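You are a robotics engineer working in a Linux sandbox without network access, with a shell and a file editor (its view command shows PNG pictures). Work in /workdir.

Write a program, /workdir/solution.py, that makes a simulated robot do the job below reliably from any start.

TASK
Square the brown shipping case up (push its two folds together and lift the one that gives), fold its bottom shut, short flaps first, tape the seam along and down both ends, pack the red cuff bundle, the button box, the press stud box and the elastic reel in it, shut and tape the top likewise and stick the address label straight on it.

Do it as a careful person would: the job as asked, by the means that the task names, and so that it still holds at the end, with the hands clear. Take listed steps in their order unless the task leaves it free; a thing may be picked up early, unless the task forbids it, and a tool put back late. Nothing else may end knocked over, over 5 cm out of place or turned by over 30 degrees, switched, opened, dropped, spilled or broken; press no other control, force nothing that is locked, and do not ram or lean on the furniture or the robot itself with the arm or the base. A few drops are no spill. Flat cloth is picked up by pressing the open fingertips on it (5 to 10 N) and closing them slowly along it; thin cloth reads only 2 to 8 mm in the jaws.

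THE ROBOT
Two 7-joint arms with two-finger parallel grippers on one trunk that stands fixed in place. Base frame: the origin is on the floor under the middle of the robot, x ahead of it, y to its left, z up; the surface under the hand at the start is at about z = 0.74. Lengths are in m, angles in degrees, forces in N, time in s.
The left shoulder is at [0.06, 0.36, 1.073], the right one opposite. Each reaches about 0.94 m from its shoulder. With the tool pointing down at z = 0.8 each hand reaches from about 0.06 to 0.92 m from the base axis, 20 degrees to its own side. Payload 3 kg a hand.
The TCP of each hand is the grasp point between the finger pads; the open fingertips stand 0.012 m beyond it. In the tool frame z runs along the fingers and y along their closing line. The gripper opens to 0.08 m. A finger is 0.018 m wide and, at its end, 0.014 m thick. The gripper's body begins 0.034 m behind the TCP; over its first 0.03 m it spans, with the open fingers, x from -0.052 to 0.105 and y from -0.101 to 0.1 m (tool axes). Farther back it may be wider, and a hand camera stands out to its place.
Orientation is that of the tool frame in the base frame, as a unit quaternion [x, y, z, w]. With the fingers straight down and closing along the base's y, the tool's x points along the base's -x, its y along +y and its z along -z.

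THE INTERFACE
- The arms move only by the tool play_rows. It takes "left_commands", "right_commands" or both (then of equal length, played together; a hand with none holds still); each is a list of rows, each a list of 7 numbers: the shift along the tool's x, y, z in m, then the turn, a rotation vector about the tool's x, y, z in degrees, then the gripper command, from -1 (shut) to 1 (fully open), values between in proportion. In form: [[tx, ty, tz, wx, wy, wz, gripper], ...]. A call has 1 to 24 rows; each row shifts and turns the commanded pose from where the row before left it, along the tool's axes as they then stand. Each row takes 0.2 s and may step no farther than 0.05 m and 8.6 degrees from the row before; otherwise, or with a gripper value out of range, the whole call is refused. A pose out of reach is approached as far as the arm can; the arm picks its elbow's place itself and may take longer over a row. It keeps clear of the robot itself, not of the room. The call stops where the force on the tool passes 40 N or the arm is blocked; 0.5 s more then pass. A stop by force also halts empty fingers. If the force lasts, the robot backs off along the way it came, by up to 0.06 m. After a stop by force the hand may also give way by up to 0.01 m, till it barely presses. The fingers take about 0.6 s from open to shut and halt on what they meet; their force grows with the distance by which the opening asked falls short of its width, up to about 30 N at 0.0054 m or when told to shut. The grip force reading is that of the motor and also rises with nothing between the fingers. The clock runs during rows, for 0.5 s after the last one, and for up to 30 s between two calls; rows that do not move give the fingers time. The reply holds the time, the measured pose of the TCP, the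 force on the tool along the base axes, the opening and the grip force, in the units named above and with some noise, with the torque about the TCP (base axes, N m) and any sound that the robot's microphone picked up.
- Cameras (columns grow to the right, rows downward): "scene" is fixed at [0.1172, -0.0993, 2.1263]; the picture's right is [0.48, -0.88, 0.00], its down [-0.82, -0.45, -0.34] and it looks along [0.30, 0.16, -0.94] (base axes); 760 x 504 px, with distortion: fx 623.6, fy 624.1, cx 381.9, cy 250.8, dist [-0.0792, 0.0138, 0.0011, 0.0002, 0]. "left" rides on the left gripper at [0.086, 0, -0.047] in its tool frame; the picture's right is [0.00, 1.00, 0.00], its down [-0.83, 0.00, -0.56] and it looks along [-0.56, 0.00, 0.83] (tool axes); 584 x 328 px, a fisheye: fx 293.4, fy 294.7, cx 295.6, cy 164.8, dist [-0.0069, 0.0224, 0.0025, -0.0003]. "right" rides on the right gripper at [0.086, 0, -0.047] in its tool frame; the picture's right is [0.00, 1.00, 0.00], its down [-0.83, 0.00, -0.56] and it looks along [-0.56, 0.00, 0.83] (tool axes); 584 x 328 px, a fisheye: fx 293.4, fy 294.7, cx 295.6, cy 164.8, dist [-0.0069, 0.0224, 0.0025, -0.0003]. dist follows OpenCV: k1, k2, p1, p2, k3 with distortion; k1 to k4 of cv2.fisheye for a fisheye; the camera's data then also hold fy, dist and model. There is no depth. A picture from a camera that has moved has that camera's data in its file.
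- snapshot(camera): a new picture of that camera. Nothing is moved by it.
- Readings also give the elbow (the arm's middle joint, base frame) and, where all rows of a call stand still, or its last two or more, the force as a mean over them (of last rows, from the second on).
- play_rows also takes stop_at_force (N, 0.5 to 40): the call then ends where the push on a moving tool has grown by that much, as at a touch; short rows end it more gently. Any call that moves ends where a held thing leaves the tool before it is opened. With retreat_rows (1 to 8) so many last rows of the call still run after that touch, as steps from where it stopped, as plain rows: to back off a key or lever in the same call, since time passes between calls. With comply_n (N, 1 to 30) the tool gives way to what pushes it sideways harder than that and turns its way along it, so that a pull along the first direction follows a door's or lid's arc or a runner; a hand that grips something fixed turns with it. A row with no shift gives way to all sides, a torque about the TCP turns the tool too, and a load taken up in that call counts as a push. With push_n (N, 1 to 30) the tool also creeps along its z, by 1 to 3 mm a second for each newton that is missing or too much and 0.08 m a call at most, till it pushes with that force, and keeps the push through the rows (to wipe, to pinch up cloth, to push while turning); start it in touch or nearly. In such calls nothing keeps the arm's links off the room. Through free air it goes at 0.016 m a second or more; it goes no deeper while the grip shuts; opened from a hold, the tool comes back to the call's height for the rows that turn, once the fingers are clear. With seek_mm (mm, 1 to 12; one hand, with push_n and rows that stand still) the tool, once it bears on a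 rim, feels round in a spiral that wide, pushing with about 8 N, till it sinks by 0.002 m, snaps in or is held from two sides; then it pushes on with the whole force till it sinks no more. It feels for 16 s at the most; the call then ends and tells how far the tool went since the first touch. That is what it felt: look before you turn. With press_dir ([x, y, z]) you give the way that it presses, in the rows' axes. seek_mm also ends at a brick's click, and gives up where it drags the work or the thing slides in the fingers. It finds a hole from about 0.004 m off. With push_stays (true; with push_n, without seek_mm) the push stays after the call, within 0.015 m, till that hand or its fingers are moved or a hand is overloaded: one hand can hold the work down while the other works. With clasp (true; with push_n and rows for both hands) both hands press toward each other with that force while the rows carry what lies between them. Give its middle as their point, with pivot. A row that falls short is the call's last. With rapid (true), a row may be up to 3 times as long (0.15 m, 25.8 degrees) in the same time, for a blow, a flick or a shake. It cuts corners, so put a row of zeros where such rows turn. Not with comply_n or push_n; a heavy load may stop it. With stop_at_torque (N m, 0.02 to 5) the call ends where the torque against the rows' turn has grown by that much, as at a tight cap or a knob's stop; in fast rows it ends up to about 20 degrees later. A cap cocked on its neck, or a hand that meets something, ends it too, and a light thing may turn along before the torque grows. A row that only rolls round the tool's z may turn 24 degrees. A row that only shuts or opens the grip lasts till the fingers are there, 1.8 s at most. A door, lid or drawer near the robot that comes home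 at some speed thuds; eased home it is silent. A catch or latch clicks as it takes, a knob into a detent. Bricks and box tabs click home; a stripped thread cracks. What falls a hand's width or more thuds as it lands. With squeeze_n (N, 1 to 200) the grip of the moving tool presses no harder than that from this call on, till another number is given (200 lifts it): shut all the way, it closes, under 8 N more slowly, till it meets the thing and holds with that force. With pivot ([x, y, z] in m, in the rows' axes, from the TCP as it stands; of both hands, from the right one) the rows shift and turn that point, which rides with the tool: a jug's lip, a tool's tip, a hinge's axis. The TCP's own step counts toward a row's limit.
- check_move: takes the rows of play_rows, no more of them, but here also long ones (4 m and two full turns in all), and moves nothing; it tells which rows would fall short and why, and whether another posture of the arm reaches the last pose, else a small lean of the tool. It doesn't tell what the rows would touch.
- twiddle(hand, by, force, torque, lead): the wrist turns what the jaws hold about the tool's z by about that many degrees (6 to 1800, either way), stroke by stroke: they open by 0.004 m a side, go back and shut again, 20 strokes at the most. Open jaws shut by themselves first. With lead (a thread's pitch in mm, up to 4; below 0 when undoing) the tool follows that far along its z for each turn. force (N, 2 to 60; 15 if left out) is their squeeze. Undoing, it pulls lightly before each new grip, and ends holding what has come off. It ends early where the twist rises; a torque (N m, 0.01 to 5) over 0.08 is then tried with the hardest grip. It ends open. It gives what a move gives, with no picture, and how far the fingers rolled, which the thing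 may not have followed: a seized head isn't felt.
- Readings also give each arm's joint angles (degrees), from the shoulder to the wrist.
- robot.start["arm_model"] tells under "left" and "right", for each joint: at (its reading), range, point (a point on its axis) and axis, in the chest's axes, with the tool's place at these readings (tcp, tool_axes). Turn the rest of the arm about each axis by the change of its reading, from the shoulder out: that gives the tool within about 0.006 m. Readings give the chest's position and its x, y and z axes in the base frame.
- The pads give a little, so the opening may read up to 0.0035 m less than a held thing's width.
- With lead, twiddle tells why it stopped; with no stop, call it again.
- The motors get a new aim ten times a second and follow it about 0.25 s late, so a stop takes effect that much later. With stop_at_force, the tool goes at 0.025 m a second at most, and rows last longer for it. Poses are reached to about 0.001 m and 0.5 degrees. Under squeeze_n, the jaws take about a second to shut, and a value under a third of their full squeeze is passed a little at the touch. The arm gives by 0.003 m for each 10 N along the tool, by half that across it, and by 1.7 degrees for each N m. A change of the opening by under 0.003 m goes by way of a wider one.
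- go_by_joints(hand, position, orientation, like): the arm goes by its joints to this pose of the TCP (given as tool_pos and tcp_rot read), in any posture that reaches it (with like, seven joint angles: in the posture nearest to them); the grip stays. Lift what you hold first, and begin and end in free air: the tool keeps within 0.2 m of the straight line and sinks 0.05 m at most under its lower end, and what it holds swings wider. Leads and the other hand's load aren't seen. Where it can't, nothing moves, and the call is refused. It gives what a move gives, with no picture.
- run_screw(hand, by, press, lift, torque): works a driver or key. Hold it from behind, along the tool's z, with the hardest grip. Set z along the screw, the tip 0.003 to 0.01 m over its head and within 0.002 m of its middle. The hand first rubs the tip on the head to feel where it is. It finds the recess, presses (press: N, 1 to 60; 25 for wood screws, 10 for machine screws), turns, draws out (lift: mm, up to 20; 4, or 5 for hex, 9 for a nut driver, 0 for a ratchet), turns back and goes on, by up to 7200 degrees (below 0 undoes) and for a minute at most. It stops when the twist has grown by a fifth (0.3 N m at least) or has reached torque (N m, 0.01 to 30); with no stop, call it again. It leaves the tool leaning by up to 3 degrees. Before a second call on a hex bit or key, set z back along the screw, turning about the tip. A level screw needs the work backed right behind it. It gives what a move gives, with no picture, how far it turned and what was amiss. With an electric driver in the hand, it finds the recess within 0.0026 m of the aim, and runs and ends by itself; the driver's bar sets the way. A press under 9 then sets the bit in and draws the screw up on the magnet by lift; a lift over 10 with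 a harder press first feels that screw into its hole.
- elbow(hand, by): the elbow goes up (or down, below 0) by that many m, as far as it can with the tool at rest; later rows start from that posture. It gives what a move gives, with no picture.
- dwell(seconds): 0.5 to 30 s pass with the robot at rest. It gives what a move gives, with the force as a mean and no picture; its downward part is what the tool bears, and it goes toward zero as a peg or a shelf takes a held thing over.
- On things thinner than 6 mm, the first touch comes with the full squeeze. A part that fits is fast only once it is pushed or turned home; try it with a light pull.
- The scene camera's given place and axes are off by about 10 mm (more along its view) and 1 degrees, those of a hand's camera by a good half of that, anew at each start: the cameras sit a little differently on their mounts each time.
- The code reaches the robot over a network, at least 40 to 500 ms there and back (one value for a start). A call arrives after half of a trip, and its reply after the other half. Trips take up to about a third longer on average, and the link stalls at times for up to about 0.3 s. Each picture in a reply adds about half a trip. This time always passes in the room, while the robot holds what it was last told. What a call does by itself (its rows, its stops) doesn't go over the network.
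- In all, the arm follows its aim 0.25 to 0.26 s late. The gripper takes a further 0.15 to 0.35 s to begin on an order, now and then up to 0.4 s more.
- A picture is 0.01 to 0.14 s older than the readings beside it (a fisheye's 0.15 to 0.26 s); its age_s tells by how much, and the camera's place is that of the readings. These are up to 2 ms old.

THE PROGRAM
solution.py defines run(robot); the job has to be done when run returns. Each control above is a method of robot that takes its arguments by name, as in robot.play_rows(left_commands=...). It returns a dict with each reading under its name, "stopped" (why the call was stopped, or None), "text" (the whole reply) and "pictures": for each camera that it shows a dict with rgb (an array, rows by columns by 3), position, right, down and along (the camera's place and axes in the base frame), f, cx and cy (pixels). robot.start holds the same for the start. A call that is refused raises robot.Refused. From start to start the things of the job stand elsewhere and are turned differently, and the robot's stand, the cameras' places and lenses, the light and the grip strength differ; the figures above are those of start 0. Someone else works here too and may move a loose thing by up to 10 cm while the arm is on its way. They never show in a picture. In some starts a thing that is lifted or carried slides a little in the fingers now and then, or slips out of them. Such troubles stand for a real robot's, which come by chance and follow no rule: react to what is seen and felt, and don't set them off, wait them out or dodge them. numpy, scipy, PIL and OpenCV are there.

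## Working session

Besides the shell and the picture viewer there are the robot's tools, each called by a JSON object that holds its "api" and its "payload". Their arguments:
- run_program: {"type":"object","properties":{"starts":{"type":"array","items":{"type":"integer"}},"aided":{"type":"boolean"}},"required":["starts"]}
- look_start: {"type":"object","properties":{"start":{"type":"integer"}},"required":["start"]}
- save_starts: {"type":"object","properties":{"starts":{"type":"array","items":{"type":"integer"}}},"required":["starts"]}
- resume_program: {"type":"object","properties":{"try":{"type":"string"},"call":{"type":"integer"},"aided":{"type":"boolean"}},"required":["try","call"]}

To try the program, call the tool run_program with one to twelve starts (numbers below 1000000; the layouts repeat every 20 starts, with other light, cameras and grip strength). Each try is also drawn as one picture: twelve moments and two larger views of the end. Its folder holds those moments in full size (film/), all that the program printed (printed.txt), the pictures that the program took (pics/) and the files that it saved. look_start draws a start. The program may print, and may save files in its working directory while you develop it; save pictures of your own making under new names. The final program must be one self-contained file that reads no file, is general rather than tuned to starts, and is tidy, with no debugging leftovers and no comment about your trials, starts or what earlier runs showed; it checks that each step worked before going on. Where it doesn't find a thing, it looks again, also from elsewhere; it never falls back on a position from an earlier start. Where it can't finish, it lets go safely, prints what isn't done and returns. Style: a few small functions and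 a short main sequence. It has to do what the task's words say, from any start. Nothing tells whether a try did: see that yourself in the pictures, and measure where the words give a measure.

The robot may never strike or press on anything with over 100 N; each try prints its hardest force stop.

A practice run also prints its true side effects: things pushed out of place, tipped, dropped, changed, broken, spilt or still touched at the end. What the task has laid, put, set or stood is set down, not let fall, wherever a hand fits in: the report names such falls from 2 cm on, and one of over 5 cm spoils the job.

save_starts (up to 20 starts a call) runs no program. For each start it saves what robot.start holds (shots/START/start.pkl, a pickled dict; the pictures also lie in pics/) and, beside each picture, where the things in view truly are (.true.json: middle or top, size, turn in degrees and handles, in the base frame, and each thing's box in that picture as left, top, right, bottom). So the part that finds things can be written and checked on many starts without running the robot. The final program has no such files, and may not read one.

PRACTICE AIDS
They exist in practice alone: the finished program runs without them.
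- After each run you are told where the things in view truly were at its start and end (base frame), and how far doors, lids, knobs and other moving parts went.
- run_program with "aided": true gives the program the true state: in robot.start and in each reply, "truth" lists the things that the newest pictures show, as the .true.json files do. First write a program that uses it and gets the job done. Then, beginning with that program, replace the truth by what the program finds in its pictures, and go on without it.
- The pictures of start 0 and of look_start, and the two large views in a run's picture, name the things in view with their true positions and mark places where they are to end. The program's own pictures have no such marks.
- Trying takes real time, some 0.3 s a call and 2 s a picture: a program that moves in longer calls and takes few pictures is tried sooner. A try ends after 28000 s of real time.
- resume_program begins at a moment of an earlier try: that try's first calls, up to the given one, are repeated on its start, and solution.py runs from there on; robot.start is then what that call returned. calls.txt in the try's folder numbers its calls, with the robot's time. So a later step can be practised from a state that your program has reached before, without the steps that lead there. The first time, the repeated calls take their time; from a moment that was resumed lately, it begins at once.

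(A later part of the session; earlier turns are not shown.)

```bash
cd /workdir && cat dev/steps.py; sed -n 60,114p dev/base.py
```

```text
def sind(a): return np.sin(np.radians(a))
def cosd(a): return np.cos(np.radians(a))
def open_case(b, c, u, top=52):
    v = np.cross(UP, u)
    L = c - 0.11 * u; F = c + 0.26 * u
    RL = frame(-UP, x=-u); RR = frame(-UP, x=u)
    b.grip = {'left': -1, 'right': -1}
    pl = L - 0.02 * u + UP * 0.1; pr = F + 0.025 * u + UP * 0.1
    b.path(left=[(pl, RL)], right=[(pr, RR)])
    b.path(left=[(pl - UP * 0.0855, RL)], right=[(pr - UP * 0.083, RR)], v=0.02)
    b.go('left', L - u * 0.0115 + UP * 0.0145)
    b.by('right', - u * 0.04, stop_at_force=4, v=0.003)
    l0, r0 = b.at('left'), b.at('right')
    def way(a, sq):
        return dict(left=(l0 + u * sq, RL), right=(r0 + 0.15 * (u * (cosd(a) - 1) + UP * (sind(a) - sind(2))) - u * sq, RR))
    def run(P, **kw):
        W = [way(*p) for p in P]; b.path(left=[w['left'] for w in W], right=[w['right'] for w in W], **kw)
    run([(2, 0.01)], v=0.003); b.show('pushed')
    run([(7, .010), (12, .008), (22, .004), (32, .002), (42, .001), (top, .0005)], v=0.006); b.show('top'); tr(b)
    b.r.dwell(seconds=10)
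    run([(42, 0), (32, 0), (22, -0.001)], v=0.006); tr(b)
    b.path(left=[(l0 - u * 0.01, RL)], right=[(b.at('right') + u * 0.025 - UP * 0.012, RR)], v=0.003); tr(b)
    b.path(left=[(l0 - u * 0.02 + UP * 0.2, RL)], right=[(b.at('right') + UP * 0.15, RR)])
    return l0 + u * 0.1215 - UP * (l0[2] - 0.74)
def stand_up(b, c, u, a, side=1):
    v = np.cross(UP, u); pitch = 45; r = 0.058; du = -0.04
    def hand(hinge, p):
        z = v * cosd(p) - UP * sind(p)
        return hinge - z * r, frame(z, x=u * side)
    hinge = c + u * (0.15 * cosd(a) + du) + UP * (0.0053 + 0.15 * sind(a)) - v * 0.0505
    p, R = hand(hinge, pitch)
    b.grip['right'] = 0.25
    z = R[:, 2]; n = np.cross(u, z)
    p0 = hinge - v * 0.0755 + z * 0.012 + n * 0.020
    b.path(right=[(p0 - z * 0.06 + UP * 0.08, R), (p0 - z * 0.05, R)]); b.show('pre', 'r', q=True); b.snap('right')
    b.path(right=[(p0, R), (p, R)], v=0.01); b.show('in', 'r'); tr(b)
    b.jaws('right', -1, 6); mean(b, 'right', 'pinched'); tr(b)
    edge = c + v * 0.126; arm = hinge - edge
    W = [hand(edge + rot(u, -t) @ arm + UP * 0.006, pitch + (90 - pitch) * t / 90) for t in range(10, 91, 10)]
    b.path(right=W[:4], v=0.015, w=4); b.show('half', 'r', q=True); tr(b)
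    b.path(right=W[4:], v=0.015, w=4); mean(b, 'right', 'up'); tr(b)
def leaning(inward, lean):
    """fingers down, camera outward, leaning outward"""
    return frame(inward * sind(lean) - UP * cosd(lean), x=-inward * cosd(lean) - UP * sind(lean))
def overfold(b, B, u, a0, a1):
    v = np.cross(UP, u)
    def tip(a, off=0):
        w = -(u * cosd(a) + v * sind(a)); m = -u * sind(a) + v * cosd(a)
        return B + w * 0.125 + m * (0.0215 + off) + UP * 0.165, leaning(rot(UP, max(0, a - 90) * 0.8 + 5) @ u, 55)
    b.grip['left'] = -1
    p, R = tip(a0, 0.015)
    b.path(left=[(p - u * 0.05, R), (p, R)]); b.show('pusher', q=True)
    for a2 in a1:
        b.path(left=[tip(a) for a in np.linspace(a0, a2, 12)], v=0.01); mean(b, 'left', a2); mean(b, 'right', a2, 0.5); tr(b)
        b.path(left=[tip(a) for a in np.linspace(a2, a2 - 55, 6)], v=0.01); tr(b); a0 = a2 - 55
def touch(R, point, n):
    """TCP that puts the fingertip's nearest edge on the plane (point, n)"""
    c = min((R @ A(x, 0, .012) for x in (-.009, .009)), key=lambda c: c @ n)
    return point - R @ A(0, 0, .012) - n * ((c - R @ A(0, 0, .012)) @ n), R
def long_way(P, o, a, r, off=0, lean=35, zh=.1765):
    d = UP * cosd(a) - o * sind(a); n = o * cosd(a) + UP * sind(a)
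    return touch(leaning(-o, lean), P + o * .07675 + UP * zh + d * r + n * (.00175 + off), n)
def flap_pose(P, o, reach, zh, a, r, lean, side=1, off=0):
    """fingertip on a flap at angle a (inward +), r from hinge; side 1 = outer face, -1 = inner face"""
    d = UP * cosd(a) - o * sind(a); n = (o * cosd(a) + UP * sind(a)) * side
    return touch(leaning(-o, lean), P + o * reach + UP * zh + d * r + n * (.00175 + off), n)
def fs(b, ax): return f"F {b.force('left') @ ax:.1f} {b.force('left')[2]} | {b.force('right') @ ax:.1f} {b.force('right')[2]} {(b.last['stopped'] or '')[:40]}"
def tip_pose(P, o, reach, zh, a, lean, off=0):
    """finger's inner face against the flap's edge"""
    R = leaning(-o, lean); e = P + o * reach + UP * zh + (UP * cosd(a) - o * sind(a)) * .0755
    return e + R @ A(.009 + off, 0, .006), R
def fold_pose(P, o, reach, zh, a, last, r_last, lean_last):
    if a > 0:
        return flap_pose(P, o, reach, zh, a, np.interp(a, [0, last], [.0595, r_last]), np.interp(a, [0, 60], [0, lean_last]))
    depth = np.interp(a, [-55, 0], [.009, .016])
    return P + o * (reach - .0755 * sind(a) + .00175 * cosd(a) + .009) + UP * (zh + .0755 * cosd(a) - depth + .012), leaning(-o, 0)
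def gun(b, cam='scene', tag=''):
    b.truth = {}; b.snap(cam); s = ''
    G = b.truth.get('red tape gun')
    if G: s += f" gun in tool {(b.R('right').T @ (np.array(G['centre']) - b.pos('right'))).round(3)}"
    for n, t in b.truth.items():
        if 'tape' in n and n != 'red tape gun': s += str(t)
        if n == 'brown shipping case': s += f" case {t['centre']} {t['yaw']} {t['tilt']}"
        if n.endswith(('front bottom flap', 'back bottom flap')): s += f" {t['now']}"
    print(tag, s)
def said(b): return [l for l in b.last['text'].split('\n') if ':' not in l[:22] and 'allow a' not in l or 'hear' in l]
def both(b, W, **kw): return b.path(**{h: [w[h] for w in W] for h in W[0]}, **kw)
def flip_pose(P, v, phi, height, off, way=1):
    T = rot(v, phi * way); out = {}
    for h, o in (('left', v), ('right', -v)):
        p, R = touch(leaning(-o, 60 + 55 * phi / 180), o * (.0785 + off), o)
        out[h] = (P + UP * height + T @ p, T @ R)
    return out
def fold2(P, o, reach, zh, a, last, r_last, lean_last):
    if a > 0:
        return flap_pose(P, o, reach, zh, a, np.interp(a, [0, last], [.0595, r_last]), np.interp(a, [0, 60], [0, lean_last]))
    R = leaning(-o, np.interp(a, [-80, -35], [22, 0])); depth = np.interp(a, [-80, 0], [.012, .016])
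    edge = P + o * (reach - .0755 * sind(a) + .00175 * cosd(a)) + UP * (zh + .0755 * cosd(a))
    return edge + R @ A(.009, 0, depth - .012), R
def clasp_pose(P, yaw, z, off):
    v = rot(UP, yaw) @ A(0, 1, 0)
    return {h: touch(leaning(-o, 20), P + o * (.0785 + off) + UP * z, o) for h, o in (('right', -v), ('left', v))}
def press(b, h, n, want, zero=0, most=.012):
    """move along n until the hand presses with that force; how far it went"""
    went = 0; p0 = b.at(h); log = ''
    for k in range(10):
        b.take(b.r.dwell(seconds=.5)); f = -(b.force(h) - zero) @ n; log += f' {went * 1000:.1f}/{(b.pos(h) - p0) @ n * 1000:.1f}:{f:.1f}'
        if abs(f - want) < .25 * want: break
        step = np.clip(np.clip((want - f) * .0004, -.003, .003), -most - went, most - went); b.by(h, n * step); went += step
        if 'heard' in b.last['text']: log += ' rip'
    print('   press', h, log); return went
RG = rot(A(0, 1, 0), -5) @ DOWN
def tape(b, P, u, top, pg):
    v = np.cross(UP, u); d = -u; e = .1135 + .012; fix = np.zeros(3)
    def tool(s, z, lean):
        p, G = gunpose(P + d * s + UP * (top + z) + fix, d, lean); return p + G @ pg, G @ RG
    def roll(W, tag):
        b.path(right=[tool(*w) for w in W], v=.004, w=2)
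        print(tag, said(b), b.force('right') - zero, 'T', b.torque('right'), 'err', ((b.pos('right') - b.at('right')) * 1000).round(1), np.degrees(Rot.from_matrix(b.R('right') @ b.cmd['right'][1].T).as_rotvec()).round(1), b.gap('right'))
        if b.last['stopped']: raise SystemExit
    zero = 0
    b.path(right=[(A(.58, -.3, 1.2), tool(0, 0, -5)[1]), tool(-e - .02, .12, -5)], w=5); roll([(-e - .02, -.05, -5)], 'ready'); b.show(q=True)
    b.take(b.r.dwell(seconds=1)); zero = b.force('right'); gun(b)
    RL = leaning(u, 20); hp = touch(RL, P + d * .065 + UP * top - v * .003, UP)[0]; b.grip['left'] = 1
    b.swing('left', [(hp + UP * .2, RL), (hp, RL)])
    b.go('left', hp + UP * .08); b.go('left', hp - UP * .003, v=.008); press(b, 'left', -UP, 20)
    roll([(-e - .002, -.05, -5)], 'near'); k1 = press(b, 'right', d, 3.5, zero, .015); fix = d * k1; roll([(-e - .002, -.05, -5)], 'on')
    roll([(-e - .002, -.002, -5)], 'up'); fix = d * (k1 - .005)
    roll([(-.1135 - .013 * cosd(a), .013 * sind(a), -5) for a in (15, 45, 70, 90)] + [(-.11, .013, 0)], 'corner')
    fix = fix - UP * press(b, 'right', -UP, 9, zero)
    roll([(-.04, .013, 10)], 'top'); fix = fix - UP * press(b, 'right', -UP, 12, zero)
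    b.by('left', UP * .03, v=.005); gun(b, 'left')
    RL = leaning(-v, 40); hp = touch(RL, P + v * .058 + UP * top, UP)[0]
    b.path(left=[(b.at('left') + v * .15 + UP * .03, b.cmd['left'][1]), (hp + v * .1 + UP * .06, RL), (hp + UP * .02, RL)]); b.go('left', hp, v=.005); press(b, 'left', -UP, 18)
    fix = fix - d * (fix @ d)
    roll([(.03, .014, 10)], 'top'); roll([(.08, .014, 20)], 'top'); roll([(.108, .014, 35)], 'top'); fix = fix - UP * press(b, 'right', -UP, 5, zero)
    fix = fix + UP * .003
    roll([(.1135 + .015 * cosd(a), .014 * sind(a), 52 - a / 90 * 17) for a in (90, 60, 30, 0)] + [(e + .003, -.006, 52)], 'corner')
    fix = -d * press(b, 'right', -d, 4, zero)
    for z in (-.03, -.05, -.065, -.074): roll([(e + .003, z, 52)], f'down {z}')
    for a in (48, 45, 42, 39, 36):
        roll([(e + .003, -.074, a)], f'cut {a}')
        if 'snap' in b.last['text']: break
    roll([(e + .04, -.07, 42), (e + .04, .1, 30)], 'away'); b.by('left', UP * .1)
            rep = s.take(s.r.play_rows(**{h + '_commands': rows[h][k:k + 24] for h in rows}, **kw))
            if rep['stopped']: break
        for h in way:
            s.cmd[h] = (s.pos(h), cur[h][1]) if rep['stopped'] or 'push_n' in kw or 'comply_n' in kw else cur[h]
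        if rep['stopped'] and 'now the measured' in rep['stopped']:
            s.cmd = {h: (s.pos(h), s.R(h)) for h in s.cmd}
        extra = [l for l in rep['text'].split('\n') if ':' not in l[:22] and 'allow a turn' not in l]
        if extra and 'stop_at_force' not in kw:
            print('   !!', extra)
            if any('reach' in l for l in extra):
                for h in way: s.cmd[h] = (s.pos(h), s.R(h))
        return rep
    def at(s, h): return s.cmd[h][0].copy()
    def by(s, h, d, **kw): return s.go(h, s.at(h) + d, **kw)
    def go(s, h, p, R=None, **kw):
        return s.path(**{h: [(p, s.cmd[h][1] if R is None else R)]}, **kw)
    def jaws(s, h, g, n=4, **kw):
        s.grip[h] = g
        return s.take(s.r.play_rows(**{h + '_commands': [[0, 0, 0, 0, 0, 0, float(g)]] * n}, **kw))
    def joints(s, h, p, R, like=None):
        kw = {} if like is None else {'like': [float(a) for a in like]}
        rep = s.take(s.r.go_by_joints(hand=h, position=[float(a) for a in p], orientation=[float(a) for a in Rot.from_matrix(R).as_quat()], **kw))
        s.cmd[h] = (s.pos(h), s.R(h)) if rep['stopped'] else (np.array(p, float), R)
        return rep
    def swing(s, h, way):
        m, Q = best_postures(h, way); print('   swing', h[0], round(m), None if Q is None else np.degrees(Q[0]).round())
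        return s.joints(h, *way[0][:2], like=None if Q is None else np.degrees(Q[0]))
    def snap(s, cam):
        return s.take(s.r.snapshot(camera=cam))['pictures'][cam]
    def look(s, h, target, along, dist, down_hint):
        """put the hand camera at target - along*dist"""
        along = unit(along)
        C = frame(along, y=down_hint)  # x=right,y=down,z=along
        Ct = np.column_stack([[0, 1, 0], unit([-0.829, 0, -0.559]), unit([-0.559, 0, 0.829])])
        R = C @ Ct.T
        p = np.asarray(target) - along * dist - R @ A(0.086, 0, -0.047)
        return p, R
import builtins
_log = []
def print(*a, **k):
    with open('log.txt', 'a') as f: builtins.print(*a, file=f, **k)
def tr(b, cam='scene', tag=''):
    b.truth = {}
    b.snap(cam)
    s = ''
    for n, t in b.truth.items():
        if n == 'brown shipping case': s += f" case {t['centre']} yaw {t['yaw']} tilt {t['tilt']};"
        elif 'now' in t and (abs(t['now']) > 1.5 and 'wall' not in n or 'wall' in n and 'w=' not in s): s += ' ' + ''.join(w[0] if w not in ('back','bottom') else w[:2] for w in n.split()[3:]) + f"={t['now']:g}"
    print(tag, s)

def gunpose(roller, d, lean):
    gx = -(UP * np.cos(np.radians(lean)) + d * np.sin(np.radians(lean))); gz = np.cross(UP, d)
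    return np.asarray(roller, float), np.column_stack([gx, np.cross(gz, gx), gz])
def mean(b, h, tag='', t=1.0):
    b.take(b.r.dwell(seconds=t)); print(tag, h[0], b.pos(h), 'err', ((b.pos(h) - b.at(h)) * 1000).round(1), 'F', b.force(h), 'T', b.torque(h), 'gap', b.gap(h), b.last[h + '_grip_force'], [l for l in b.last['text'].split('\n') if ':' not in l[:22] or 'sound' in l or 'hear' in l])
```

```bash
cd /workdir && for f in e10 e14 e15 e16 e17 e18 e21; do echo "=== $f"; cat dev/$f.py; done
```

```text
=== e10
def run(robot):
    b = Bot(robot)
    b.go('left', A(0.5, 0.4, 1.1), DOWN)
    P = A(0.58, 0.0, 0.74); u = rot(UP, -78) @ A(1, 0, 0); v = np.cross(UP, u)
    z = b.at('right')[2]; R = frame(-UP, x=u)
    g = P + v * 0.0768 - u * 0.04; g[2] = z
    b.path(right=[(b.at('right') + UP * 0.02, b.cmd['right'][1]), (g + UP * 0.02, R), (g, R)], v=0.02, w=4)
    B = P + v * 0.075 - u * 0.11
    def tip(a, off=0):
        w = -(u * cosd(a) + v * sind(a)); m = -u * sind(a) + v * cosd(a)
        return B + w * 0.125 + m * (0.0215 + off) + UP * 0.16, leaning(rot(UP, max(0, a - 90) * 0.8 + 5) @ u, 60)
    b.grip['left'] = -1
    p, R = tip(15, 0.015)
    b.path(left=[(p - u * 0.07 + UP * 0.1, R), (p - u * 0.07, R), (p, R)], v=0.03); b.show('pusher', q=True)
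    a0 = 15
    for a in (129, 75):
        b.path(left=[tip(x) for x in np.linspace(a0, a, 12)], v=0.01); a0 = a; mean(b, 'left', a, 1); tr(b)
    b.by('left', -u * 0.06 + UP * .15); tr(b)
    b.swing('left', [(A(.5, .42, 1.12), DOWN)])
    P = A(.55, .0, .74); u = rot(UP, -45) @ A(1, 0, 0); v = np.cross(UP, u)
    g2 = P + v * 0.0768 - u * 0.04; g2[2] = z; R2 = frame(-UP, x=u)
    b.path(right=[(g + UP * .01, b.cmd['right'][1]), (g2 + UP * .01, R2), (g2, R2)], v=.02, w=4); tr(b)
    b.jaws('right', -0.3); b.by('right', UP * 0.1); tr(b)
    b.grip = dict(left=-1, right=-1)
    side = dict(right=-v, left=v)
    sp = lambda o, a, r=.058, off=0: flap_pose(P, o, .07675, .1765, a, r, 12, -1, off)
    for h, o in side.items(): b.swing(h, [(sp(o, 0, .16)[0] + o * .06, sp(o, 0)[1]), sp(o, 0), sp(o, -105)])
    b.path(**{h: [sp(o, 0, .11, .008), sp(o, 0, .058, .008)] for h, o in side.items()}, v=.02); b.show('in')
    b.path(**{h: [sp(o, a) for a in range(0, -106, -15)] for h, o in side.items()}, v=.008); tr(b, tag=fs(b, v))
    b.path(**{h: [sp(o, a) for a in (-80, -60, -40)] + [(sp(o, -40)[0] + UP * .12 + o * .1, sp(o, 0)[1])] for h, o in side.items()}, v=.012); tr(b)
    side = dict(right=u, left=-u)
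    rr = lambda a: np.interp(a, [0, 45, 140], [.06, .06, .032])
    sh = lambda o, a, off=0: flap_pose(P, o, .11175, .173, a, rr(a), 25, 1, off)
    for h, o in side.items(): b.swing(h, [(sh(o, 0, .03)[0] + UP * .1, sh(o, 0)[1]), sh(o, 0), sh(o, 90), sh(o, 140)])
    b.path(**{h: [sh(o, 0, .02)] for h, o in side.items()}, v=.02); b.show('in')
    a0 = 0
    for a in (30, 60, 90, 120, 55, 120, 55, 135, 60, 135, 60, 150, 60):
        b.path(**{h: [sh(o, x) for x in np.linspace(a0, a, 6)] for h, o in side.items()}, v=.006)
        st = b.last['stopped']
        if a == 135 and a0 == 60: b.r.dwell(seconds=30)
        a0 = a; tr(b, tag=f'{a} ' + fs(b, u))
        if st: return
    b.path(**{h: [(sh(o, 60)[0] + UP * .12 + o * .1, sh(o, 0)[1])] for h, o in side.items()}); tr(b)
=== e14
def run(robot):
    b = Bot(robot); b.grip = dict(right=1, left=1)
    P = A(.574, .02, .74); v = rot(UP, 1) @ A(0, 1, 0); u = np.cross(v, UP)
    b.go('right', A(.6, -.25, 1.15))
    fp = lambda phi, z, off: flip_pose(P, v, phi, z, off)
    W = [fp(0, .1, 0)] + [fp(a, .18, 0) for a in range(0, 181, 30)] + [fp(180, .08, 0)]
    for h in ('left', 'right'): b.swing(h, [fp(0, .3, .08)[h]] + [w[h] for w in W])
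    both(b, [fp(0, .2, .03), fp(0, .1, .02)]); b.show('pre', q=True)
    both(b, [fp(0, .1, -.0055)], v=.004); print(fs(b, v)); tr(b)
    both(b, [fp(0, .18, -.0055)], v=.015); print(fs(b, v)); tr(b)
    for k in range(0, 180, 30):
        both(b, [fp(a, .18, -.0055) for a in range(k + 10, k + 31, 10)], w=5); print(fs(b, v), b.R('left').T @ b.torque('left'), b.R('right').T @ b.torque('right')); tr(b)
        if b.last['stopped']: return
    both(b, [fp(180, .09, -.0055)], v=.015); print(fs(b, v))
    both(b, [fp(180, .0775, -.0055)], v=.003); print(fs(b, v)); tr(b)
    both(b, [fp(180, .0775, .02)], v=.004); both(b, [fp(180, .3, .08)]); tr(b)
=== e15
def run(robot):
    b = Bot(robot); b.grip = dict(right=1, left=1)
    P = A(.574, .02, .74); v = rot(UP, 1) @ A(0, 1, 0); u = np.cross(v, UP)
    b.swing('left', [(A(.5, .42, 1.12), DOWN)])
    def pinch(P, yaw, z):
        u = rot(UP, yaw) @ A(1, 0, 0); return P - np.cross(UP, u) * .07675 + UP * z, frame(-UP, x=-u)
    P1 = A(.55, 0, .74); b.grip['right'] = .2
    b.swing('right', [pinch(P, 1, .3), pinch(P, 1, .155), pinch(P1, -45, .16)])
    b.go('right', *pinch(P, 1, .155), v=.02); b.jaws('right', -1, 6); b.show('pinched', 'r')
    b.path(right=[pinch(P, 1, .163), pinch(P1, -45, .163), pinch(P1, -45, .155)], v=.01, w=4); b.jaws('right', -.3); b.by('right', UP * .1); tr(b)
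    P = P1; u = rot(UP, -45) @ A(1, 0, 0); v = np.cross(UP, u)
    b.grip = dict(left=-1, right=-1)
    for side, reach, zh, ax in ((dict(right=-v, left=v), .07675, .1028, v), (dict(right=u, left=-u), .11175, .0993, u)):
        sp = lambda a, r=.058, off=0: {h: flap_pose(P, o, reach, zh, a, r, np.interp(a, [-140, -90], [25, 12]), -1, off) for h, o in side.items()}
        for h, o in side.items(): b.swing(h, [(sp(0, .18)[h][0] + o * .06, sp(0)[h][1]), sp(0)[h], sp(-135)[h]])
        both(b, [sp(0, .11, .008), sp(0, .058, .008)], v=.02); b.show('in')
        both(b, [sp(a) for a in range(0, -106, -15)], v=.008); tr(b, tag=fs(b, ax))
        for a in (-112, -118, -124, -130, -136):
            both(b, [sp(a)], v=.004); print(a, fs(b, ax))
            if b.force('left')[2] > 12: break
        tr(b)
        for k in range(2 if reach > .1 else 1): b.take(b.r.dwell(seconds=30)); print(fs(b, ax))
        both(b, [sp(a) for a in (-110, -90, -70, -50)] + [{h: (sp(-50)[h][0] + UP * .12 + o * .1, sp(0)[h][1]) for h, o in side.items()}], v=.012); tr(b)
=== e16
def run(robot):
    b = Bot(robot); b.grip = dict(right=1, left=1)
    P = A(.547, -.004, .74); u = rot(UP, -45.5) @ A(1, 0, 0); v = np.cross(UP, u)
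    b.swing('right', [(A(.5, -.42, 1.12), DOWN)])
    h = 'left'
    for name, c, yaw, width, top, su, sv, roll in (('red cuff bundle', (.52, .424), 165, .05, .036, .062, .013, 25), ('button box', (.642, .388), 159, .048, .036, -.062, .018, 25),
                                                 ('press stud box', (.666, .469), 167, .044, .04, 0, .036, 0), ('elastic reel', (.537, .509), 165, .053, .044, 0, -.036, 0)):
        k = np.sign(sv) * v; Rp = leaning(-k, -25)
        if roll: Rp = rot(np.cross(np.sign(su) * u, UP), roll) @ Rp
        pp = P + u * su + v * sv + UP * (.0073 + (top - .003) * cosd(roll) + width / 2 * sind(roll))
        g = A(*c, .744 + top - .003); opts = []
        for a in (yaw, yaw + 180):
            R = leaning(-(rot(UP, a) @ A(1, 0, 0)), -25)
            W = [(g + UP * .2, R), (g, R), (g + UP * .2, R), (pp + UP * .17, Rp), (pp, Rp)]
            opts.append((best_postures(h, W)[0], a, W))
        print(name, [(round(o[0]), o[1]) for o in opts]); W = max(opts, key=lambda o: o[0])[2]
        b.grip[h] = (width + .016) / .04 - 1
        b.swing(h, W); b.snap(h); b.go(h, g + UP * .03); b.go(h, g, v=.005, stop_at_force=4); b.show('at', 'l')
        b.jaws(h, -1, 6); mean(b, h, 'gripped')
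        b.path(left=[W[2]], v=.02); mean(b, h, 'lifted'); b.path(left=[W[3], (pp + UP * .05, Rp)], w=6); b.show('over', 'l', q=True)
        b.go(h, pp - UP * .004, v=.004, stop_at_force=3); print('   down', ((b.pos(h) - pp) * 1000).round(1), b.force(h), b.R(h).T @ b.torque(h), b.last['stopped']); b.truth = {}; b.snap(h); print(b.truth.get(name))
        b.jaws(h, (width + .007) / .04 - 1, 5); print(said(b)); b.by(h, UP * .17, v=.02); b.truth = {}; b.snap(h)
        if name in b.truth: t = b.truth[name]; print('   rests', (np.array(t['centre']) - P) @ np.c_[u, v, UP], t['yaw'], t['tilt'])
    tr(b)
=== e17
def run(robot):
    b = Bot(robot); b.grip = dict(right=-1, left=-1)
    P = A(.547, -.004, .74); u = rot(UP, -45.5) @ A(1, 0, 0); v = np.cross(UP, u)
    b.go('left', A(.5, .3, 1.1))
    for side, ax, args, WW, g in ((dict(right=u, left=-u), u, lambda a: (.11175, .0993, a, 140, .032, 25), ([-88, -80, -70], [-60], [-50, -40], [-20, -10, 0], [10, 20, 30, 45, 60], [75, 90, 105, 120], [130], [137], [143]), -1),
                               (dict(right=-v, left=v), v, lambda a: (.07675, .1028, a, 90, .043, 33), ([-88, -80, -70], [-60], [-50, -40], [-20, -10, 0], [10], [20], [30], [45], [60, 75], [85], [92]), 1)):
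        fp = lambda a, up=0, out=0: {h: (lambda p, R: (p + UP * up + o * out, R))(*fold2(P, o, *args(a))) for h, o in side.items()}
        b.grip = dict(left=g, right=g)
        for h in side: b.swing(h, [fp(-88, .15, .02)[h], fp(-88)[h], fp(0)[h], fp(60)[h], fp(WW[-1][-1])[h]])
        both(b, [fp(-88, 0, .02)], v=.02); b.show('in')
        for W in WW:
            both(b, [fp(a) for a in W], v=.005, **({'stop_at_force': 22} if g > 0 else {}))
            st = b.last['stopped']; tr(b, tag=f'{W[-1]} ' + fs(b, ax))
            if st: return
        b.take(b.r.dwell(seconds=30)); print(fs(b, ax))
        both(b, [fp(a) for a in np.linspace(WW[-1][-1], WW[-1][-1] - 65, 6)], v=.008); tr(b, tag=fs(b, ax))
        both(b, [fp(30, .12, .08)]); tr(b)
=== e18
def run(robot):
    b = Bot(robot); b.grip = dict(right=1, left=1)
    P0 = A(.549, -.005, .74); P = A(.571, .02, .74); cp = lambda P, yaw, off: clasp_pose(P, yaw, .08, off)
    both(b, [cp(P0 + UP * .1, -45, .03), cp(P0, -45, .015)]); both(b, [cp(P0, -45, -.005)], v=.004); b.show('clasp')
    both(b, [cp(P0 + (P - P0) * t + UP * .004 * (t < 1), -45 + 45 * t, -.005) for t in np.linspace(0, 1, 10)], v=.01, w=3); b.show('turned')
    both(b, [cp(P, 0, .02)], v=.004); both(b, [cp(P + UP * .2, 0, .1)]); tr(b)
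    b.swing('left', [(A(.5, .42, 1.12), DOWN)])
    Rw = rot(UP, 27); g = A(.607, -.363, .769) + Rw @ A(0.139 - .2, -0.059 + .042, -.014); b.grip['right'] = .3; R = Rw @ RG; print(R[:, 0])
    b.swing('right', [(g + UP * .3, R), (g, R)])
    b.go('right', g + UP * .03); b.go('right', g - UP * .004, v=.004, stop_at_force=6); b.show('touch', 'r'); g[2] = b.pos('right')[2]; b.go('right', g - UP * .001); mean(b, 'right', 'palm')
    b.jaws('right', -1, 8); mean(b, 'right', 'gripped'); gun(b); b.by('right', UP * .1, v=.01); b.by('right', UP * .25, v=.03); gun(b)
    try: tape(b, P, A(1, 0, 0), .1046, A(-.203, .036, g[2] - .769))
    except SystemExit: return
    b.swing('left', [(A(.5, .42, 1.12), DOWN)])
    b.path(right=[(A(.58, -.3, 1.2), b.cmd['right'][1]), (g + UP * .3, R), (g + UP * .025, R)], w=5); gun(b)
    b.go('right', g - UP * .005, v=.004, stop_at_force=4); b.jaws('right', .3); b.by('right', UP * .3); gun(b)
=== e21
def run(robot):
    b = Bot(robot); b.grip = dict(right=-1, left=1)
    P = A(.571, .02, .74); u = A(1, 0, 0); v = np.cross(UP, u); d = -u; top = .1046; e = .1255; pg = A(-.203, .036, -.016)
    def tool(s, z, lean):
        p, G = gunpose(P + d * s + UP * (top + z), d, lean); return p + G @ pg, G @ RG
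    now = [(-e - .002, -.05, -5)]; b.cmd['right'] = tool(*now[0]); mean(b, 'right'); zero = b.force('right'); mean(b, 'left')
    def roll(W, tag, n=None, f=None, v=.004):
        b.heard = []; kw = {} if n is None else dict(push_n=f, press_dir=[float(x) for x in b.cmd['right'][1].T @ unit(n)])
        b.path(right=[tool(*w) for w in W] + [tool(*W[-1])] * 2, v=v, w=2.5, **kw); b.cmd['right'] = tool(*W[-1]); F = b.force('right') - zero
        ro = b.pos('right') - b.R('right') @ RG.T @ pg - P - UP * top
        print(tag, np.round(W[-1], 4), f, 'F', round(F @ u, 1), round(F[2], 1), 'T', b.torque('right')[1], 'roller', round(ro @ d, 4), round(ro[2], 4), b.gap('right'), 't', b.last['t'], *b.heard, said(b))
        if b.last['stopped']: raise SystemExit
    for k, lean in [(x * .001, -5) for x in (3, 5, 7, 9, 12)] + [(.004, -25), (.007, -25), (.009, -25), (.012, -25), (.015, -25)]:
        roll([(-e + k, -.05, lean)], 'press')
        if b.heard: break
    roll([(-e + k - .003, -.05, lean)], 'ease'); k -= .003
    roll([(-e + k, -.006, lean)], 'up', d, 2.5)
    b.cmd['right'] = tool(-e, -.006, lean)
    arc = lambda a, l: (-.1135 - .012 * cosd(a), .012 * sind(a), l)
    roll([arc(a, lean) for a in (0, 15, 30, 45)], 'corner', d * 1 - UP * .4, 2.5, .002)
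    roll([arc(a, lean) for a in (60, 75, 90)] + [(-.108, .012, lean)], 'corner', d * .4 - UP, 2.5, .002)
    roll([(-.04, .012, 5)], 'top', -UP, 5); gun(b, 'left')
    b.by('left', UP * .03, v=.005)
    RL = leaning(-v, 40); hp = touch(RL, P + v * .06 + UP * top, UP)[0]
    b.path(left=[(b.at('left') + v * .15 + UP * .03, b.cmd['left'][1]), (hp + v * .1 + UP * .06, RL), (hp + UP * .02, RL)]); b.go('left', hp, v=.005); press(b, 'left', -UP, 18)
    roll([(.04, .012, 15)], 'top', -UP, 5); roll([(.108, .012, 25)], 'top', -UP, 3)
    arc = lambda a, l: (.1135 + .012 * cosd(a), .012 * sind(a), l)
    roll([arc(a, 27) for a in (90, 75, 60, 45)], 'corner', -d * .4 - UP, 2.5, .002)
    roll([arc(30, 30), arc(15, 33), arc(0, 36)], 'corner', -d - UP * .4, 2.5, .002)
    roll([(e, -.012, 52)], 'turn', -d, 2, .002)
    roll([(e, -.04, 52)], 'down', -d, 2); roll([(e, -.066, 52)], 'down', -d, 2)
    for a in (47, 44, 41, 38):
        roll([(e, -.066, a)], 'cut')
        if b.heard: break
    roll([(e + .03, -.06, 42)], 'away'); b.heard = []; b.go('right', *tool(e + .04, .15, 30)); print(b.heard); gun(b)
    b.by('left', UP * .12); b.path(right=[(A(.58, -.35, 1.2), tool(0, 0, 0)[1])], w=6); gun(b)
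    R = frame(-UP, x=A(1, .3, 0)); b.swing('left', [(A(.66, .05, 1.1), R), (A(.76, .02, .95), R)]); b.go('left', A(.76, .02, .95)); b.snap('left')
```

{"api": "run_program", "payload": {"starts": [28,29,30,31,32,33,34,35,36,37,38,39], "aided": true}}

```text
start 28: the program ran to its end; ended at 18 s after 12 calls; force stops 0; side effects: none; picture: runs/042_start28/film.png
truly, at the start (base frame, m): brown shipping case middle [0.577, 0.064, 0.742], turned -65.0 degrees; red cuff bundle middle [0.553, 0.466, 0.762], turned 49.0 degrees; brown shipping case inside top [0.537, 0.044, 0.818], turned -65.0 degrees; button box middle [0.647, 0.378, 0.762], turned 133.0 degrees; press stud box middle [0.705, 0.44, 0.764], turned 141.0 degrees; elastic reel middle [0.607, 0.533, 0.766], turned 47.0 degrees; address label middle [0.833, -0.115, 0.815], turned -101.0 degrees; brown shipping case back top flap middle [0.721, -0.034, 0.751], turned to 0.0 degrees (shut 90.0, open 0.0); brown shipping case back wall middle [0.641, -0.072, 0.751], turned to 178.0 degrees (shut 90.0, open 0.0); brown shipping case back bottom flap middle [0.561, -0.11, 0.751], turned to 0.0 degrees (shut 90.0, open 0.0); brown shipping case front top flap middle [0.657, 0.102, 0.742], turned to 0.0 degrees (shut 90.0, open 0.0); label feeder middle [0.858, -0.12, 0.777], turned -101.0 degrees; brown shipping case left top flap middle [0.639, 0.132, 0.748], turned to 0.0 degrees (shut 90.0, open 0.0); brown shipping case left wall middle [0.562, 0.095, 0.748], turned to 2.0 degrees (shut 90.0, open 0.0); brown shipping case front bottom flap middle [0.497, 0.026, 0.742], turned to 0.0 degrees (shut 90.0, open 0.0); brown shipping case left bottom flap middle [0.485, 0.059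, 0.748], turned to 0.0 degrees (shut 90.0, open 0.0)
truly, at the end (base frame, m): brown shipping case middle [0.577, 0.064, 0.742], turned -65.0 degrees; red cuff bundle middle [0.553, 0.466, 0.762], turned 49.0 degrees; brown shipping case inside top [0.537, 0.044, 0.818], turned -65.0 degrees; button box middle [0.647, 0.378, 0.762], turned 133.0 degrees; press stud box middle [0.705, 0.44, 0.764], turned 141.0 degrees; elastic reel middle [0.607, 0.533, 0.766], turned 47.0 degrees; address label middle [0.833, -0.115, 0.815], turned -101.0 degrees; red tape gun middle [0.625, -0.355, 0.769], turned -14.0 degrees; brown shipping case left top flap middle [0.639, 0.132, 0.748], turned to 0.0 degrees (shut 90.0, open 0.0)
truly, parts that move: brown shipping case back top flap turns from 90 (shut) to 0 (open) degrees: 0 at the start, 0 to 0 on the way, 0 at the end; brown shipping case back wall turns from 90 (shut) to 0 (open) degrees: 178 at the start, 178 to 178 on the way, 178 at the end; brown shipping case back bottom flap turns from 90 (shut) to 0 (open) degrees: 0 at the start, 0 to 0 on the way, 0 at the end; brown shipping case front top flap turns from 90 (shut) to 0 (open) degrees: 0 at the start, 0 to 0 on the way, 0 at the end; brown shipping case left top flap turns from 90 (shut) to 0 (open) degrees: 0 at the start, 0 to 0 on the way, 0 at the end; brown shipping case left wall turns from 90 (shut) to 0 (open) degrees: 2 at the start, 2 to 2 on the way, 2 at the end; brown shipping case front bottom flap turns from 90 (shut) to 0 (open) degrees: 0 at the start, 0 to 0 on the way, 0 at the end; brown shipping case left bottom flap turns from 90 (shut) to 0 (open) degrees: 0 at the start, 0 to 0 on the way, 0 at the end

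start 29: the program ran to its end; ended at 53 s after 38 calls; force stops 0; side effects: parcel label is still touched; picture: runs/042_start29/film.png
truly, at the start (base frame, m): brown shipping case middle [0.586, 0.205, 0.742], turned -87.0 degrees; red cuff bundle middle [0.453, 0.423, 0.762], turned 112.0 degrees; brown shipping case inside top [0.541, 0.203, 0.818], turned -87.0 degrees; button box middle [0.574, 0.467, 0.762], turned -164.0 degrees; press stud box middle [0.545, 0.547, 0.764], turned -156.0 degrees; elastic reel middle [0.417, 0.501, 0.766], turned 110.0 degrees; address label middle [0.764, -0.12, 0.815], turned -86.0 degrees; grey trims tray middle [0.494, 0.482, 0.748], turned 110.0 degrees; brown shipping case back bottom flap middle [0.505, 0.051, 0.751], turned to 0.0 degrees (shut 90.0, open 0.0); brown shipping case right bottom flap middle [0.51, 0.016, 0.744], turned to -0.0 degrees (shut 90.0, open 0.0); brown shipping case back wall middle [0.593, 0.056, 0.751], turned to 178.0 degrees (shut 90.0, open 0.0); brown shipping case right wall middle [0.595, 0.02, 0.744], turned to 2.0 degrees (shut 90.0, open 0.0); brown shipping case front bottom flap middle [0.497, 0.201, 0.742], turned to 0.0 degrees (shut 90.0, open 0.0); brown shipping case left bottom flap middle [0.499, 0.236, 0.748], turned to 0.0 degrees (shut 90.0, open 0.0); brown shipping case left wall middle [0.584, 0.24, 0.748], turned to 2.0 degrees (shut 90.0, open 0.0); brown shipping case back top flap middle [0.682, 0.06, 0.751], turned to 0.0 degrees (shut 90.0, open 0.0)
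truly, at the end (base frame, m): red cuff bundle middle [0.453, 0.423, 0.762], turned 112.0 degrees; button box middle [0.574, 0.467, 0.762], turned -164.0 degrees; press stud box middle [0.545, 0.547, 0.764], turned -156.0 degrees; elastic reel middle [0.417, 0.501, 0.766], turned 110.0 degrees; address label middle [0.615, -0.13, 0.87], turned -154.0 degrees; label feeder middle [0.79, -0.118, 0.777], turned -86.0 degrees; brown shipping case right top flap middle [0.68, 0.025, 0.744], turned to -0.0 degrees (shut 90.0, open 0.0); brown shipping case back top flap middle [0.682, 0.06, 0.751], turned to 0.0 degrees (shut 90.0, open 0.0); brown shipping case right wall middle [0.595, 0.02, 0.744], turned to 2.0 degrees (shut 90.0, open 0.0); brown shipping case back wall middle [0.593, 0.056, 0.751], turned to 178.0 degrees (shut 90.0, open 0.0); shipping case leaflet middle [0.877, 0.201, 0.873], turned -75.0 degrees; red tape gun middle [0.547, -0.322, 0.769], turned -4.0 degrees; brown shipping case right bottom flap middle [0.51, 0.016, 0.744], turned to -0.0 degrees (shut 90.0, open 0.0); brown shipping case back bottom flap middle [0.505, 0.051, 0.751], turned to 0.0 degrees (shut 90.0, open 0.0); brown shipping case left top flap middle [0.669, 0.245, 0.748], turned to 0.0 degrees (shut 90.0, open 0.0); brown shipping case left wall middle [0.584, 0.24, 0.748], turned to 2.0 degrees (shut 90.0, open 0.0)
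truly, parts that move: brown shipping case back bottom flap turns from 90 (shut) to 0 (open) degrees: 0 at the start, 0 to 0 on the way, 0 at the end; brown shipping case right bottom flap turns from 90 (shut) to 0 (open) degrees: -0 at the start, -0 to -0 on the way, -0 at the end; brown shipping case back wall turns from 90 (shut) to 0 (open) degrees: 178 at the start, 178 to 178 on the way, 178 at the end; brown shipping case right wall turns from 90 (shut) to 0 (open) degrees: 2 at the start, 2 to 2 on the way, 2 at the end; brown shipping case front bottom flap turns from 90 (shut) to 0 (open) degrees: 0 at the start, 0 to 0 on the way, 0 at the end; brown shipping case left bottom flap turns from 90 (shut) to 0 (open) degrees: 0 at the start, 0 to 0 on the way, 0 at the end; brown shipping case left wall turns from 90 (shut) to 0 (open) degrees: 2 at the start, 2 to 2 on the way, 2 at the end; brown shipping case back top flap turns from 90 (shut) to 0 (open) degrees: 0 at the start, 0 to 0 on the way, 0 at the end

start 30: the program ran to its end; ended at 15 s after 12 calls; force stops 0; side effects: none; picture: runs/042_start30/film.png
truly, at the start (base frame, m): brown shipping case middle [0.432, -0.054, 0.742], turned -67.0 degrees; red cuff bundle middle [0.519, 0.288, 0.762], turned -114.0 degrees; brown shipping case inside top [0.391, -0.071, 0.818], turned -67.0 degrees; button box middle [0.404, 0.344, 0.762], turned -30.0 degrees; press stud box middle [0.367, 0.267, 0.764], turned -22.0 degrees; elastic reel middle [0.488, 0.208, 0.766], turned -116.0 degrees; address label middle [0.702, -0.321, 0.815], turned -95.0 degrees; grey trims tray middle [0.449, 0.276, 0.748], turned -116.0 degrees; brown shipping case back top flap middle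 [0.572, -0.157, 0.751], turned to 0.0 degrees (shut 90.0, open 0.0); brown shipping case back wall middle [0.49, -0.192, 0.751], turned to 178.0 degrees (shut 90.0, open 0.0); brown shipping case front top flap middle [0.513, -0.019, 0.742], turned to 0.0 degrees (shut 90.0, open 0.0); brown shipping case left top flap middle [0.496, 0.012, 0.748], turned to 0.0 degrees (shut 90.0, open 0.0); brown shipping case back bottom flap middle [0.409, -0.226, 0.751], turned to 0.0 degrees (shut 90.0, open 0.0); brown shipping case left wall middle [0.418, -0.021, 0.748], turned to 2.0 degrees (shut 90.0, open 0.0); label feeder middle [0.727, -0.323, 0.777], turned -95.0 degrees; shipping case leaflet middle [0.819, 0.039, 0.873], turned -100.0 degrees
truly, at the end (base frame, m): red cuff bundle middle [0.519, 0.288, 0.762], turned -114.0 degrees; brown shipping case inside top [0.391, -0.071, 0.818], turned -67.0 degrees; button box middle [0.404, 0.344, 0.762], turned -30.0 degrees; press stud box middle [0.367, 0.267, 0.764], turned -22.0 degrees; elastic reel middle [0.488, 0.208, 0.766], turned -116.0 degrees; address label middle [0.702, -0.321, 0.815], turned -95.0 degrees; shipping case leaflet middle [0.819, 0.039, 0.873], turned -100.0 degrees; label feeder middle [0.727, -0.323, 0.777], turned -95.0 degrees
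truly, parts that move: brown shipping case back top flap turns from 90 (shut) to 0 (open) degrees: 0 at the start, 0 to 0 on the way, 0 at the end; brown shipping case back wall turns from 90 (shut) to 0 (open) degrees: 178 at the start, 178 to 178 on the way, 178 at the end; brown shipping case front top flap turns from 90 (shut) to 0 (open) degrees: 0 at the start, 0 to 0 on the way, 0 at the end; brown shipping case left top flap turns from 90 (shut) to 0 (open) degrees: 0 at the start, 0 to 0 on the way, 0 at the end; brown shipping case back bottom flap turns from 90 (shut) to 0 (open) degrees: 0 at the start, 0 to 0 on the way, 0 at the end; brown shipping case left wall turns from 90 (shut) to 0 (open) degrees: 2 at the start, 2 to 2 on the way, 2 at the end

start 31: the program ran to its end; ended at 14 s after 12 calls; force stops 0; side effects: none; picture: runs/042_start31/film.png
truly, at the start (base frame, m): brown shipping case middle [0.567, -0.063, 0.742], turned -104.0 degrees; red cuff bundle middle [0.58, 0.327, 0.762], turned -37.0 degrees; brown shipping case inside top [0.523, -0.052, 0.818], turned -104.0 degrees; button box middle [0.5, 0.227, 0.762], turned 47.0 degrees; press stud box middle [0.566, 0.174, 0.764], turned 55.0 degrees; elastic reel middle [0.651, 0.279, 0.766], turned -39.0 degrees; address label middle [0.808, -0.303, 0.815], turned -85.0 degrees; brown shipping case back wall middle [0.53, -0.209, 0.751], turned to 178.0 degrees (shut 90.0, open 0.0); brown shipping case back top flap middle [0.617, -0.23, 0.751], turned to 0.0 degrees (shut 90.0, open 0.0); grey trims tray middle [0.576, 0.256, 0.748], turned -39.0 degrees; brown shipping case back bottom flap middle [0.444, -0.187, 0.751], turned to 0.0 degrees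 (shut 90.0, open 0.0); brown shipping case front top flap middle [0.653, -0.085, 0.742], turned to 0.0 degrees (shut 90.0, open 0.0); brown shipping case left wall middle [0.575, -0.029, 0.748], turned to 2.0 degrees (shut 90.0, open 0.0); brown shipping case front bottom flap middle [0.48, -0.042, 0.742], turned to 0.0 degrees (shut 90.0, open 0.0); brown shipping case left top flap middle [0.657, -0.05, 0.748], turned to 0.0 degrees (shut 90.0, open 0.0); brown shipping case left bottom flap middle [0.493, -0.009, 0.748], turned to 0.0 degrees (shut 90.0, open 0.0)
truly, at the end (base frame, m): red cuff bundle middle [0.58, 0.327, 0.762], turned -37.0 degrees; brown shipping case inside top [0.523, -0.052, 0.818], turned -104.0 degrees; button box middle [0.5, 0.227, 0.762], turned 47.0 degrees; press stud box middle [0.566, 0.174, 0.764], turned 55.0 degrees; elastic reel middle [0.651, 0.279, 0.766], turned -39.0 degrees; address label middle [0.808, -0.303, 0.815], turned -85.0 degrees; brown shipping case back top flap middle [0.617, -0.23, 0.751], turned to 0.0 degrees (shut 90.0, open 0.0)
truly, parts that move: brown shipping case back wall turns from 90 (shut) to 0 (open) degrees: 178 at the start, 178 to 178 on the way, 178 at the end; brown shipping case back top flap turns from 90 (shut) to 0 (open) degrees: 0 at the start, 0 to 0 on the way, 0 at the end; brown shipping case back bottom flap turns from 90 (shut) to 0 (open) degrees: 0 at the start, 0 to 0 on the way, 0 at the end; brown shipping case front top flap turns from 90 (shut) to 0 (open) degrees: 0 at the start, 0 to 0 on the way, 0 at the end; brown shipping case left wall turns from 90 (shut) to 0 (open) degrees: 2 at the start, 2 to 2 on the way, 2 at the end; brown shipping case front bottom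 flap turns from 90 (shut) to 0 (open) degrees: 0 at the start, 0 to 0 on the way, 0 at the end; brown shipping case left top flap turns from 90 (shut) to 0 (open) degrees: 0 at the start, 0 to 0 on the way, 0 at the end; brown shipping case left bottom flap turns from 90 (shut) to 0 (open) degrees: 0 at the start, 0 to 0 on the way, 0 at the end

start 32: the program ran to its end; ended at 11 s after 12 calls; force stops 0; side effects: none; picture: runs/042_start32/film.png
truly, at the start (base frame, m): brown shipping case middle [0.557, 0.01, 0.742], turned -53.0 degrees; red cuff bundle middle [0.651, 0.502, 0.762], turned -79.0 degrees; brown shipping case inside top [0.522, -0.017, 0.818], turned -53.0 degrees; button box middle [0.524, 0.482, 0.762], turned 5.0 degrees; press stud box middle [0.537, 0.398, 0.764], turned 13.0 degrees; elastic reel middle [0.671, 0.418, 0.766], turned -81.0 degrees; address label middle [0.826, -0.197, 0.815], turned -55.0 degrees; grey trims tray middle [0.6, 0.451, 0.748], turned -81.0 degrees; brown shipping case back bottom flap middle [0.577, -0.163, 0.751], turned to 0.0 degrees (shut 90.0, open 0.0); brown shipping case front bottom flap middle [0.487, -0.044, 0.742], turned to 0.0 degrees (shut 90.0, open 0.0); brown shipping case left bottom flap middle [0.469, -0.013, 0.748], turned to 0.0 degrees (shut 90.0, open 0.0); brown shipping case back wall middle [0.648, -0.109, 0.751], turned to 178.0 degrees (shut 90.0, open 0.0); brown shipping case left wall middle [0.536, 0.038, 0.748], turned to 2.0 degrees (shut 90.0, open 0.0); brown shipping case back top flap middle [0.719, -0.056, 0.751], turned to 0.0 degrees (shut 90.0, open 0.0); brown shipping case front top flap middle [0.628, 0.064, 0.742], turned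 to 0.0 degrees (shut 90.0, open 0.0); brown shipping case left top flap middle [0.604, 0.089, 0.748], turned to 0.0 degrees (shut 90.0, open 0.0)
truly, at the end (base frame, m): red cuff bundle middle [0.651, 0.502, 0.762], turned -79.0 degrees; brown shipping case inside top [0.522, -0.017, 0.818], turned -53.0 degrees; button box middle [0.524, 0.482, 0.762], turned 5.0 degrees; press stud box middle [0.537, 0.398, 0.764], turned 13.0 degrees; elastic reel middle [0.671, 0.418, 0.766], turned -81.0 degrees; address label middle [0.826, -0.197, 0.815], turned -55.0 degrees; shipping case leaflet middle [0.899, 0.178, 0.873], turned -101.0 degrees; label feeder middle [0.848, -0.182, 0.777], turned -55.0 degrees; brown shipping case back wall middle [0.648, -0.109, 0.751], turned to 178.0 degrees (shut 90.0, open 0.0)
truly, parts that move: brown shipping case back bottom flap turns from 90 (shut) to 0 (open) degrees: 0 at the start, 0 to 0 on the way, 0 at the end; brown shipping case front bottom flap turns from 90 (shut) to 0 (open) degrees: 0 at the start, 0 to 0 on the way, 0 at the end; brown shipping case left bottom flap turns from 90 (shut) to 0 (open) degrees: 0 at the start, 0 to 0 on the way, 0 at the end; brown shipping case back wall turns from 90 (shut) to 0 (open) degrees: 178 at the start, 178 to 178 on the way, 178 at the end; brown shipping case left wall turns from 90 (shut) to 0 (open) degrees: 2 at the start, 2 to 2 on the way, 2 at the end; brown shipping case back top flap turns from 90 (shut) to 0 (open) degrees: 0 at the start, 0 to 0 on the way, 0 at the end; brown shipping case front top flap turns from 90 (shut) to 0 (open) degrees: 0 at the start, 0 to 0 on the way, 0 at the end; brown shipping case left top flap turns from 90 (shut) to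 0 (open) degrees: 0 at the start, 0 to 0 on the way, 0 at the end

start 33: the program ran to its end; ended at 16 s after 12 calls; force stops 0; side effects: none; picture: runs/042_start33/film.png
truly, at the start (base frame, m): brown shipping case middle [0.603, -0.003, 0.742], turned -72.0 degrees; red cuff bundle middle [0.703, 0.307, 0.762], turned -95.0 degrees; brown shipping case inside top [0.56, -0.017, 0.818], turned -72.0 degrees; button box middle [0.576, 0.323, 0.762], turned -11.0 degrees; press stud box middle [0.565, 0.238, 0.764], turned -3.0 degrees; elastic reel middle [0.699, 0.22, 0.766], turned -97.0 degrees; address label middle [0.916, -0.2, 0.815], turned -56.0 degrees; brown shipping case back wall middle [0.648, -0.146, 0.751], turned to 178.0 degrees (shut 90.0, open 0.0); brown shipping case back bottom flap middle [0.564, -0.173, 0.751], turned to 0.0 degrees (shut 90.0, open 0.0); brown shipping case back top flap middle [0.733, -0.119, 0.751], turned to 0.0 degrees (shut 90.0, open 0.0); red tape gun middle [0.676, -0.349, 0.769], turned 9.0 degrees; brown shipping case front bottom flap middle [0.518, -0.03, 0.742], turned to 0.0 degrees (shut 90.0, open 0.0); brown shipping case left wall middle [0.592, 0.03, 0.748], turned to 2.0 degrees (shut 90.0, open 0.0); brown shipping case left bottom flap middle [0.511, 0.004, 0.748], turned to 0.0 degrees (shut 90.0, open 0.0); brown shipping case front top flap middle [0.688, 0.024, 0.742], turned to 0.0 degrees (shut 90.0, open 0.0); brown shipping case left top flap middle [0.673, 0.056, 0.748], turned to 0.0 degrees (shut 90.0, open 0.0)
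truly, at the end (base frame, m): brown shipping case middle [0.603, -0.003, 0.742], turned -72.0 degrees; red cuff bundle middle [0.703, 0.307, 0.762], turned -95.0 degrees; brown shipping case inside top [0.56, -0.017, 0.818], turned -72.0 degrees; button box middle [0.576, 0.323, 0.762], turned -11.0 degrees; press stud box middle [0.565, 0.238, 0.764], turned -3.0 degrees; elastic reel middle [0.699, 0.22, 0.766], turned -97.0 degrees; address label middle [0.916, -0.2, 0.815], turned -56.0 degrees; red tape gun middle [0.676, -0.349, 0.769], turned 9.0 degrees; brown shipping case back wall middle [0.648, -0.146, 0.751], turned to 178.0 degrees (shut 90.0, open 0.0); brown shipping case back top flap middle [0.733, -0.119, 0.751], turned to 0.0 degrees (shut 90.0, open 0.0); grey trims tray middle [0.64, 0.272, 0.748], turned -97.0 degrees
truly, parts that move: brown shipping case back wall turns from 90 (shut) to 0 (open) degrees: 178 at the start, 178 to 178 on the way, 178 at the end; brown shipping case back bottom flap turns from 90 (shut) to 0 (open) degrees: 0 at the start, 0 to 0 on the way, 0 at the end; brown shipping case back top flap turns from 90 (shut) to 0 (open) degrees: 0 at the start, 0 to 0 on the way, 0 at the end; brown shipping case front bottom flap turns from 90 (shut) to 0 (open) degrees: 0 at the start, 0 to 0 on the way, 0 at the end; brown shipping case left wall turns from 90 (shut) to 0 (open) degrees: 2 at the start, 2 to 2 on the way, 2 at the end; brown shipping case left bottom flap turns from 90 (shut) to 0 (open) degrees: 0 at the start, 0 to 0 on the way, 0 at the end; brown shipping case front top flap turns from 90 (shut) to 0 (open) degrees: 0 at the start, 0 to 0 on the way, 0 at the end; brown shipping case left top flap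 turns from 90 (shut) to 0 (open) degrees: 0 at the start, 0 to 0 on the way, 0 at the end

start 34: the program ran to its end; ended at 15 s after 12 calls; force stops 0; side effects: none; picture: runs/042_start34/film.png
truly, at the start (base frame, m): brown shipping case middle [0.492, 0.071, 0.742], turned -50.0 degrees; red cuff bundle middle [0.448, 0.366, 0.762], turned 80.0 degrees; brown shipping case inside top [0.458, 0.042, 0.818], turned -50.0 degrees; button box middle [0.573, 0.339, 0.762], turned 164.0 degrees; press stud box middle [0.59, 0.422, 0.764], turned 172.0 degrees; elastic reel middle [0.459, 0.451, 0.766], turned 78.0 degrees; address label middle [0.784, -0.246, 0.815], turned -119.0 degrees; grey trims tray middle [0.513, 0.395, 0.748], turned 78.0 degrees; brown shipping case left bottom flap middle [0.405, 0.043, 0.748], turned to 0.0 degrees (shut 90.0, open 0.0); brown shipping case front bottom flap middle [0.425, 0.014, 0.742], turned to 0.0 degrees (shut 90.0, open 0.0); brown shipping case back bottom flap middle [0.521, -0.101, 0.751], turned to 0.0 degrees (shut 90.0, open 0.0); brown shipping case left wall middle [0.47, 0.098, 0.748], turned to 2.0 degrees (shut 90.0, open 0.0); brown shipping case back wall middle [0.589, -0.044, 0.751], turned to 178.0 degrees (shut 90.0, open 0.0); brown shipping case left top flap middle [0.535, 0.153, 0.748], turned to 0.0 degrees (shut 90.0, open 0.0); brown shipping case front top flap middle [0.56, 0.128, 0.742], turned to 0.0 degrees (shut 90.0, open 0.0); brown shipping case back top flap middle [0.657, 0.014, 0.751], turned to 0.0 degrees (shut 90.0, open 0.0)
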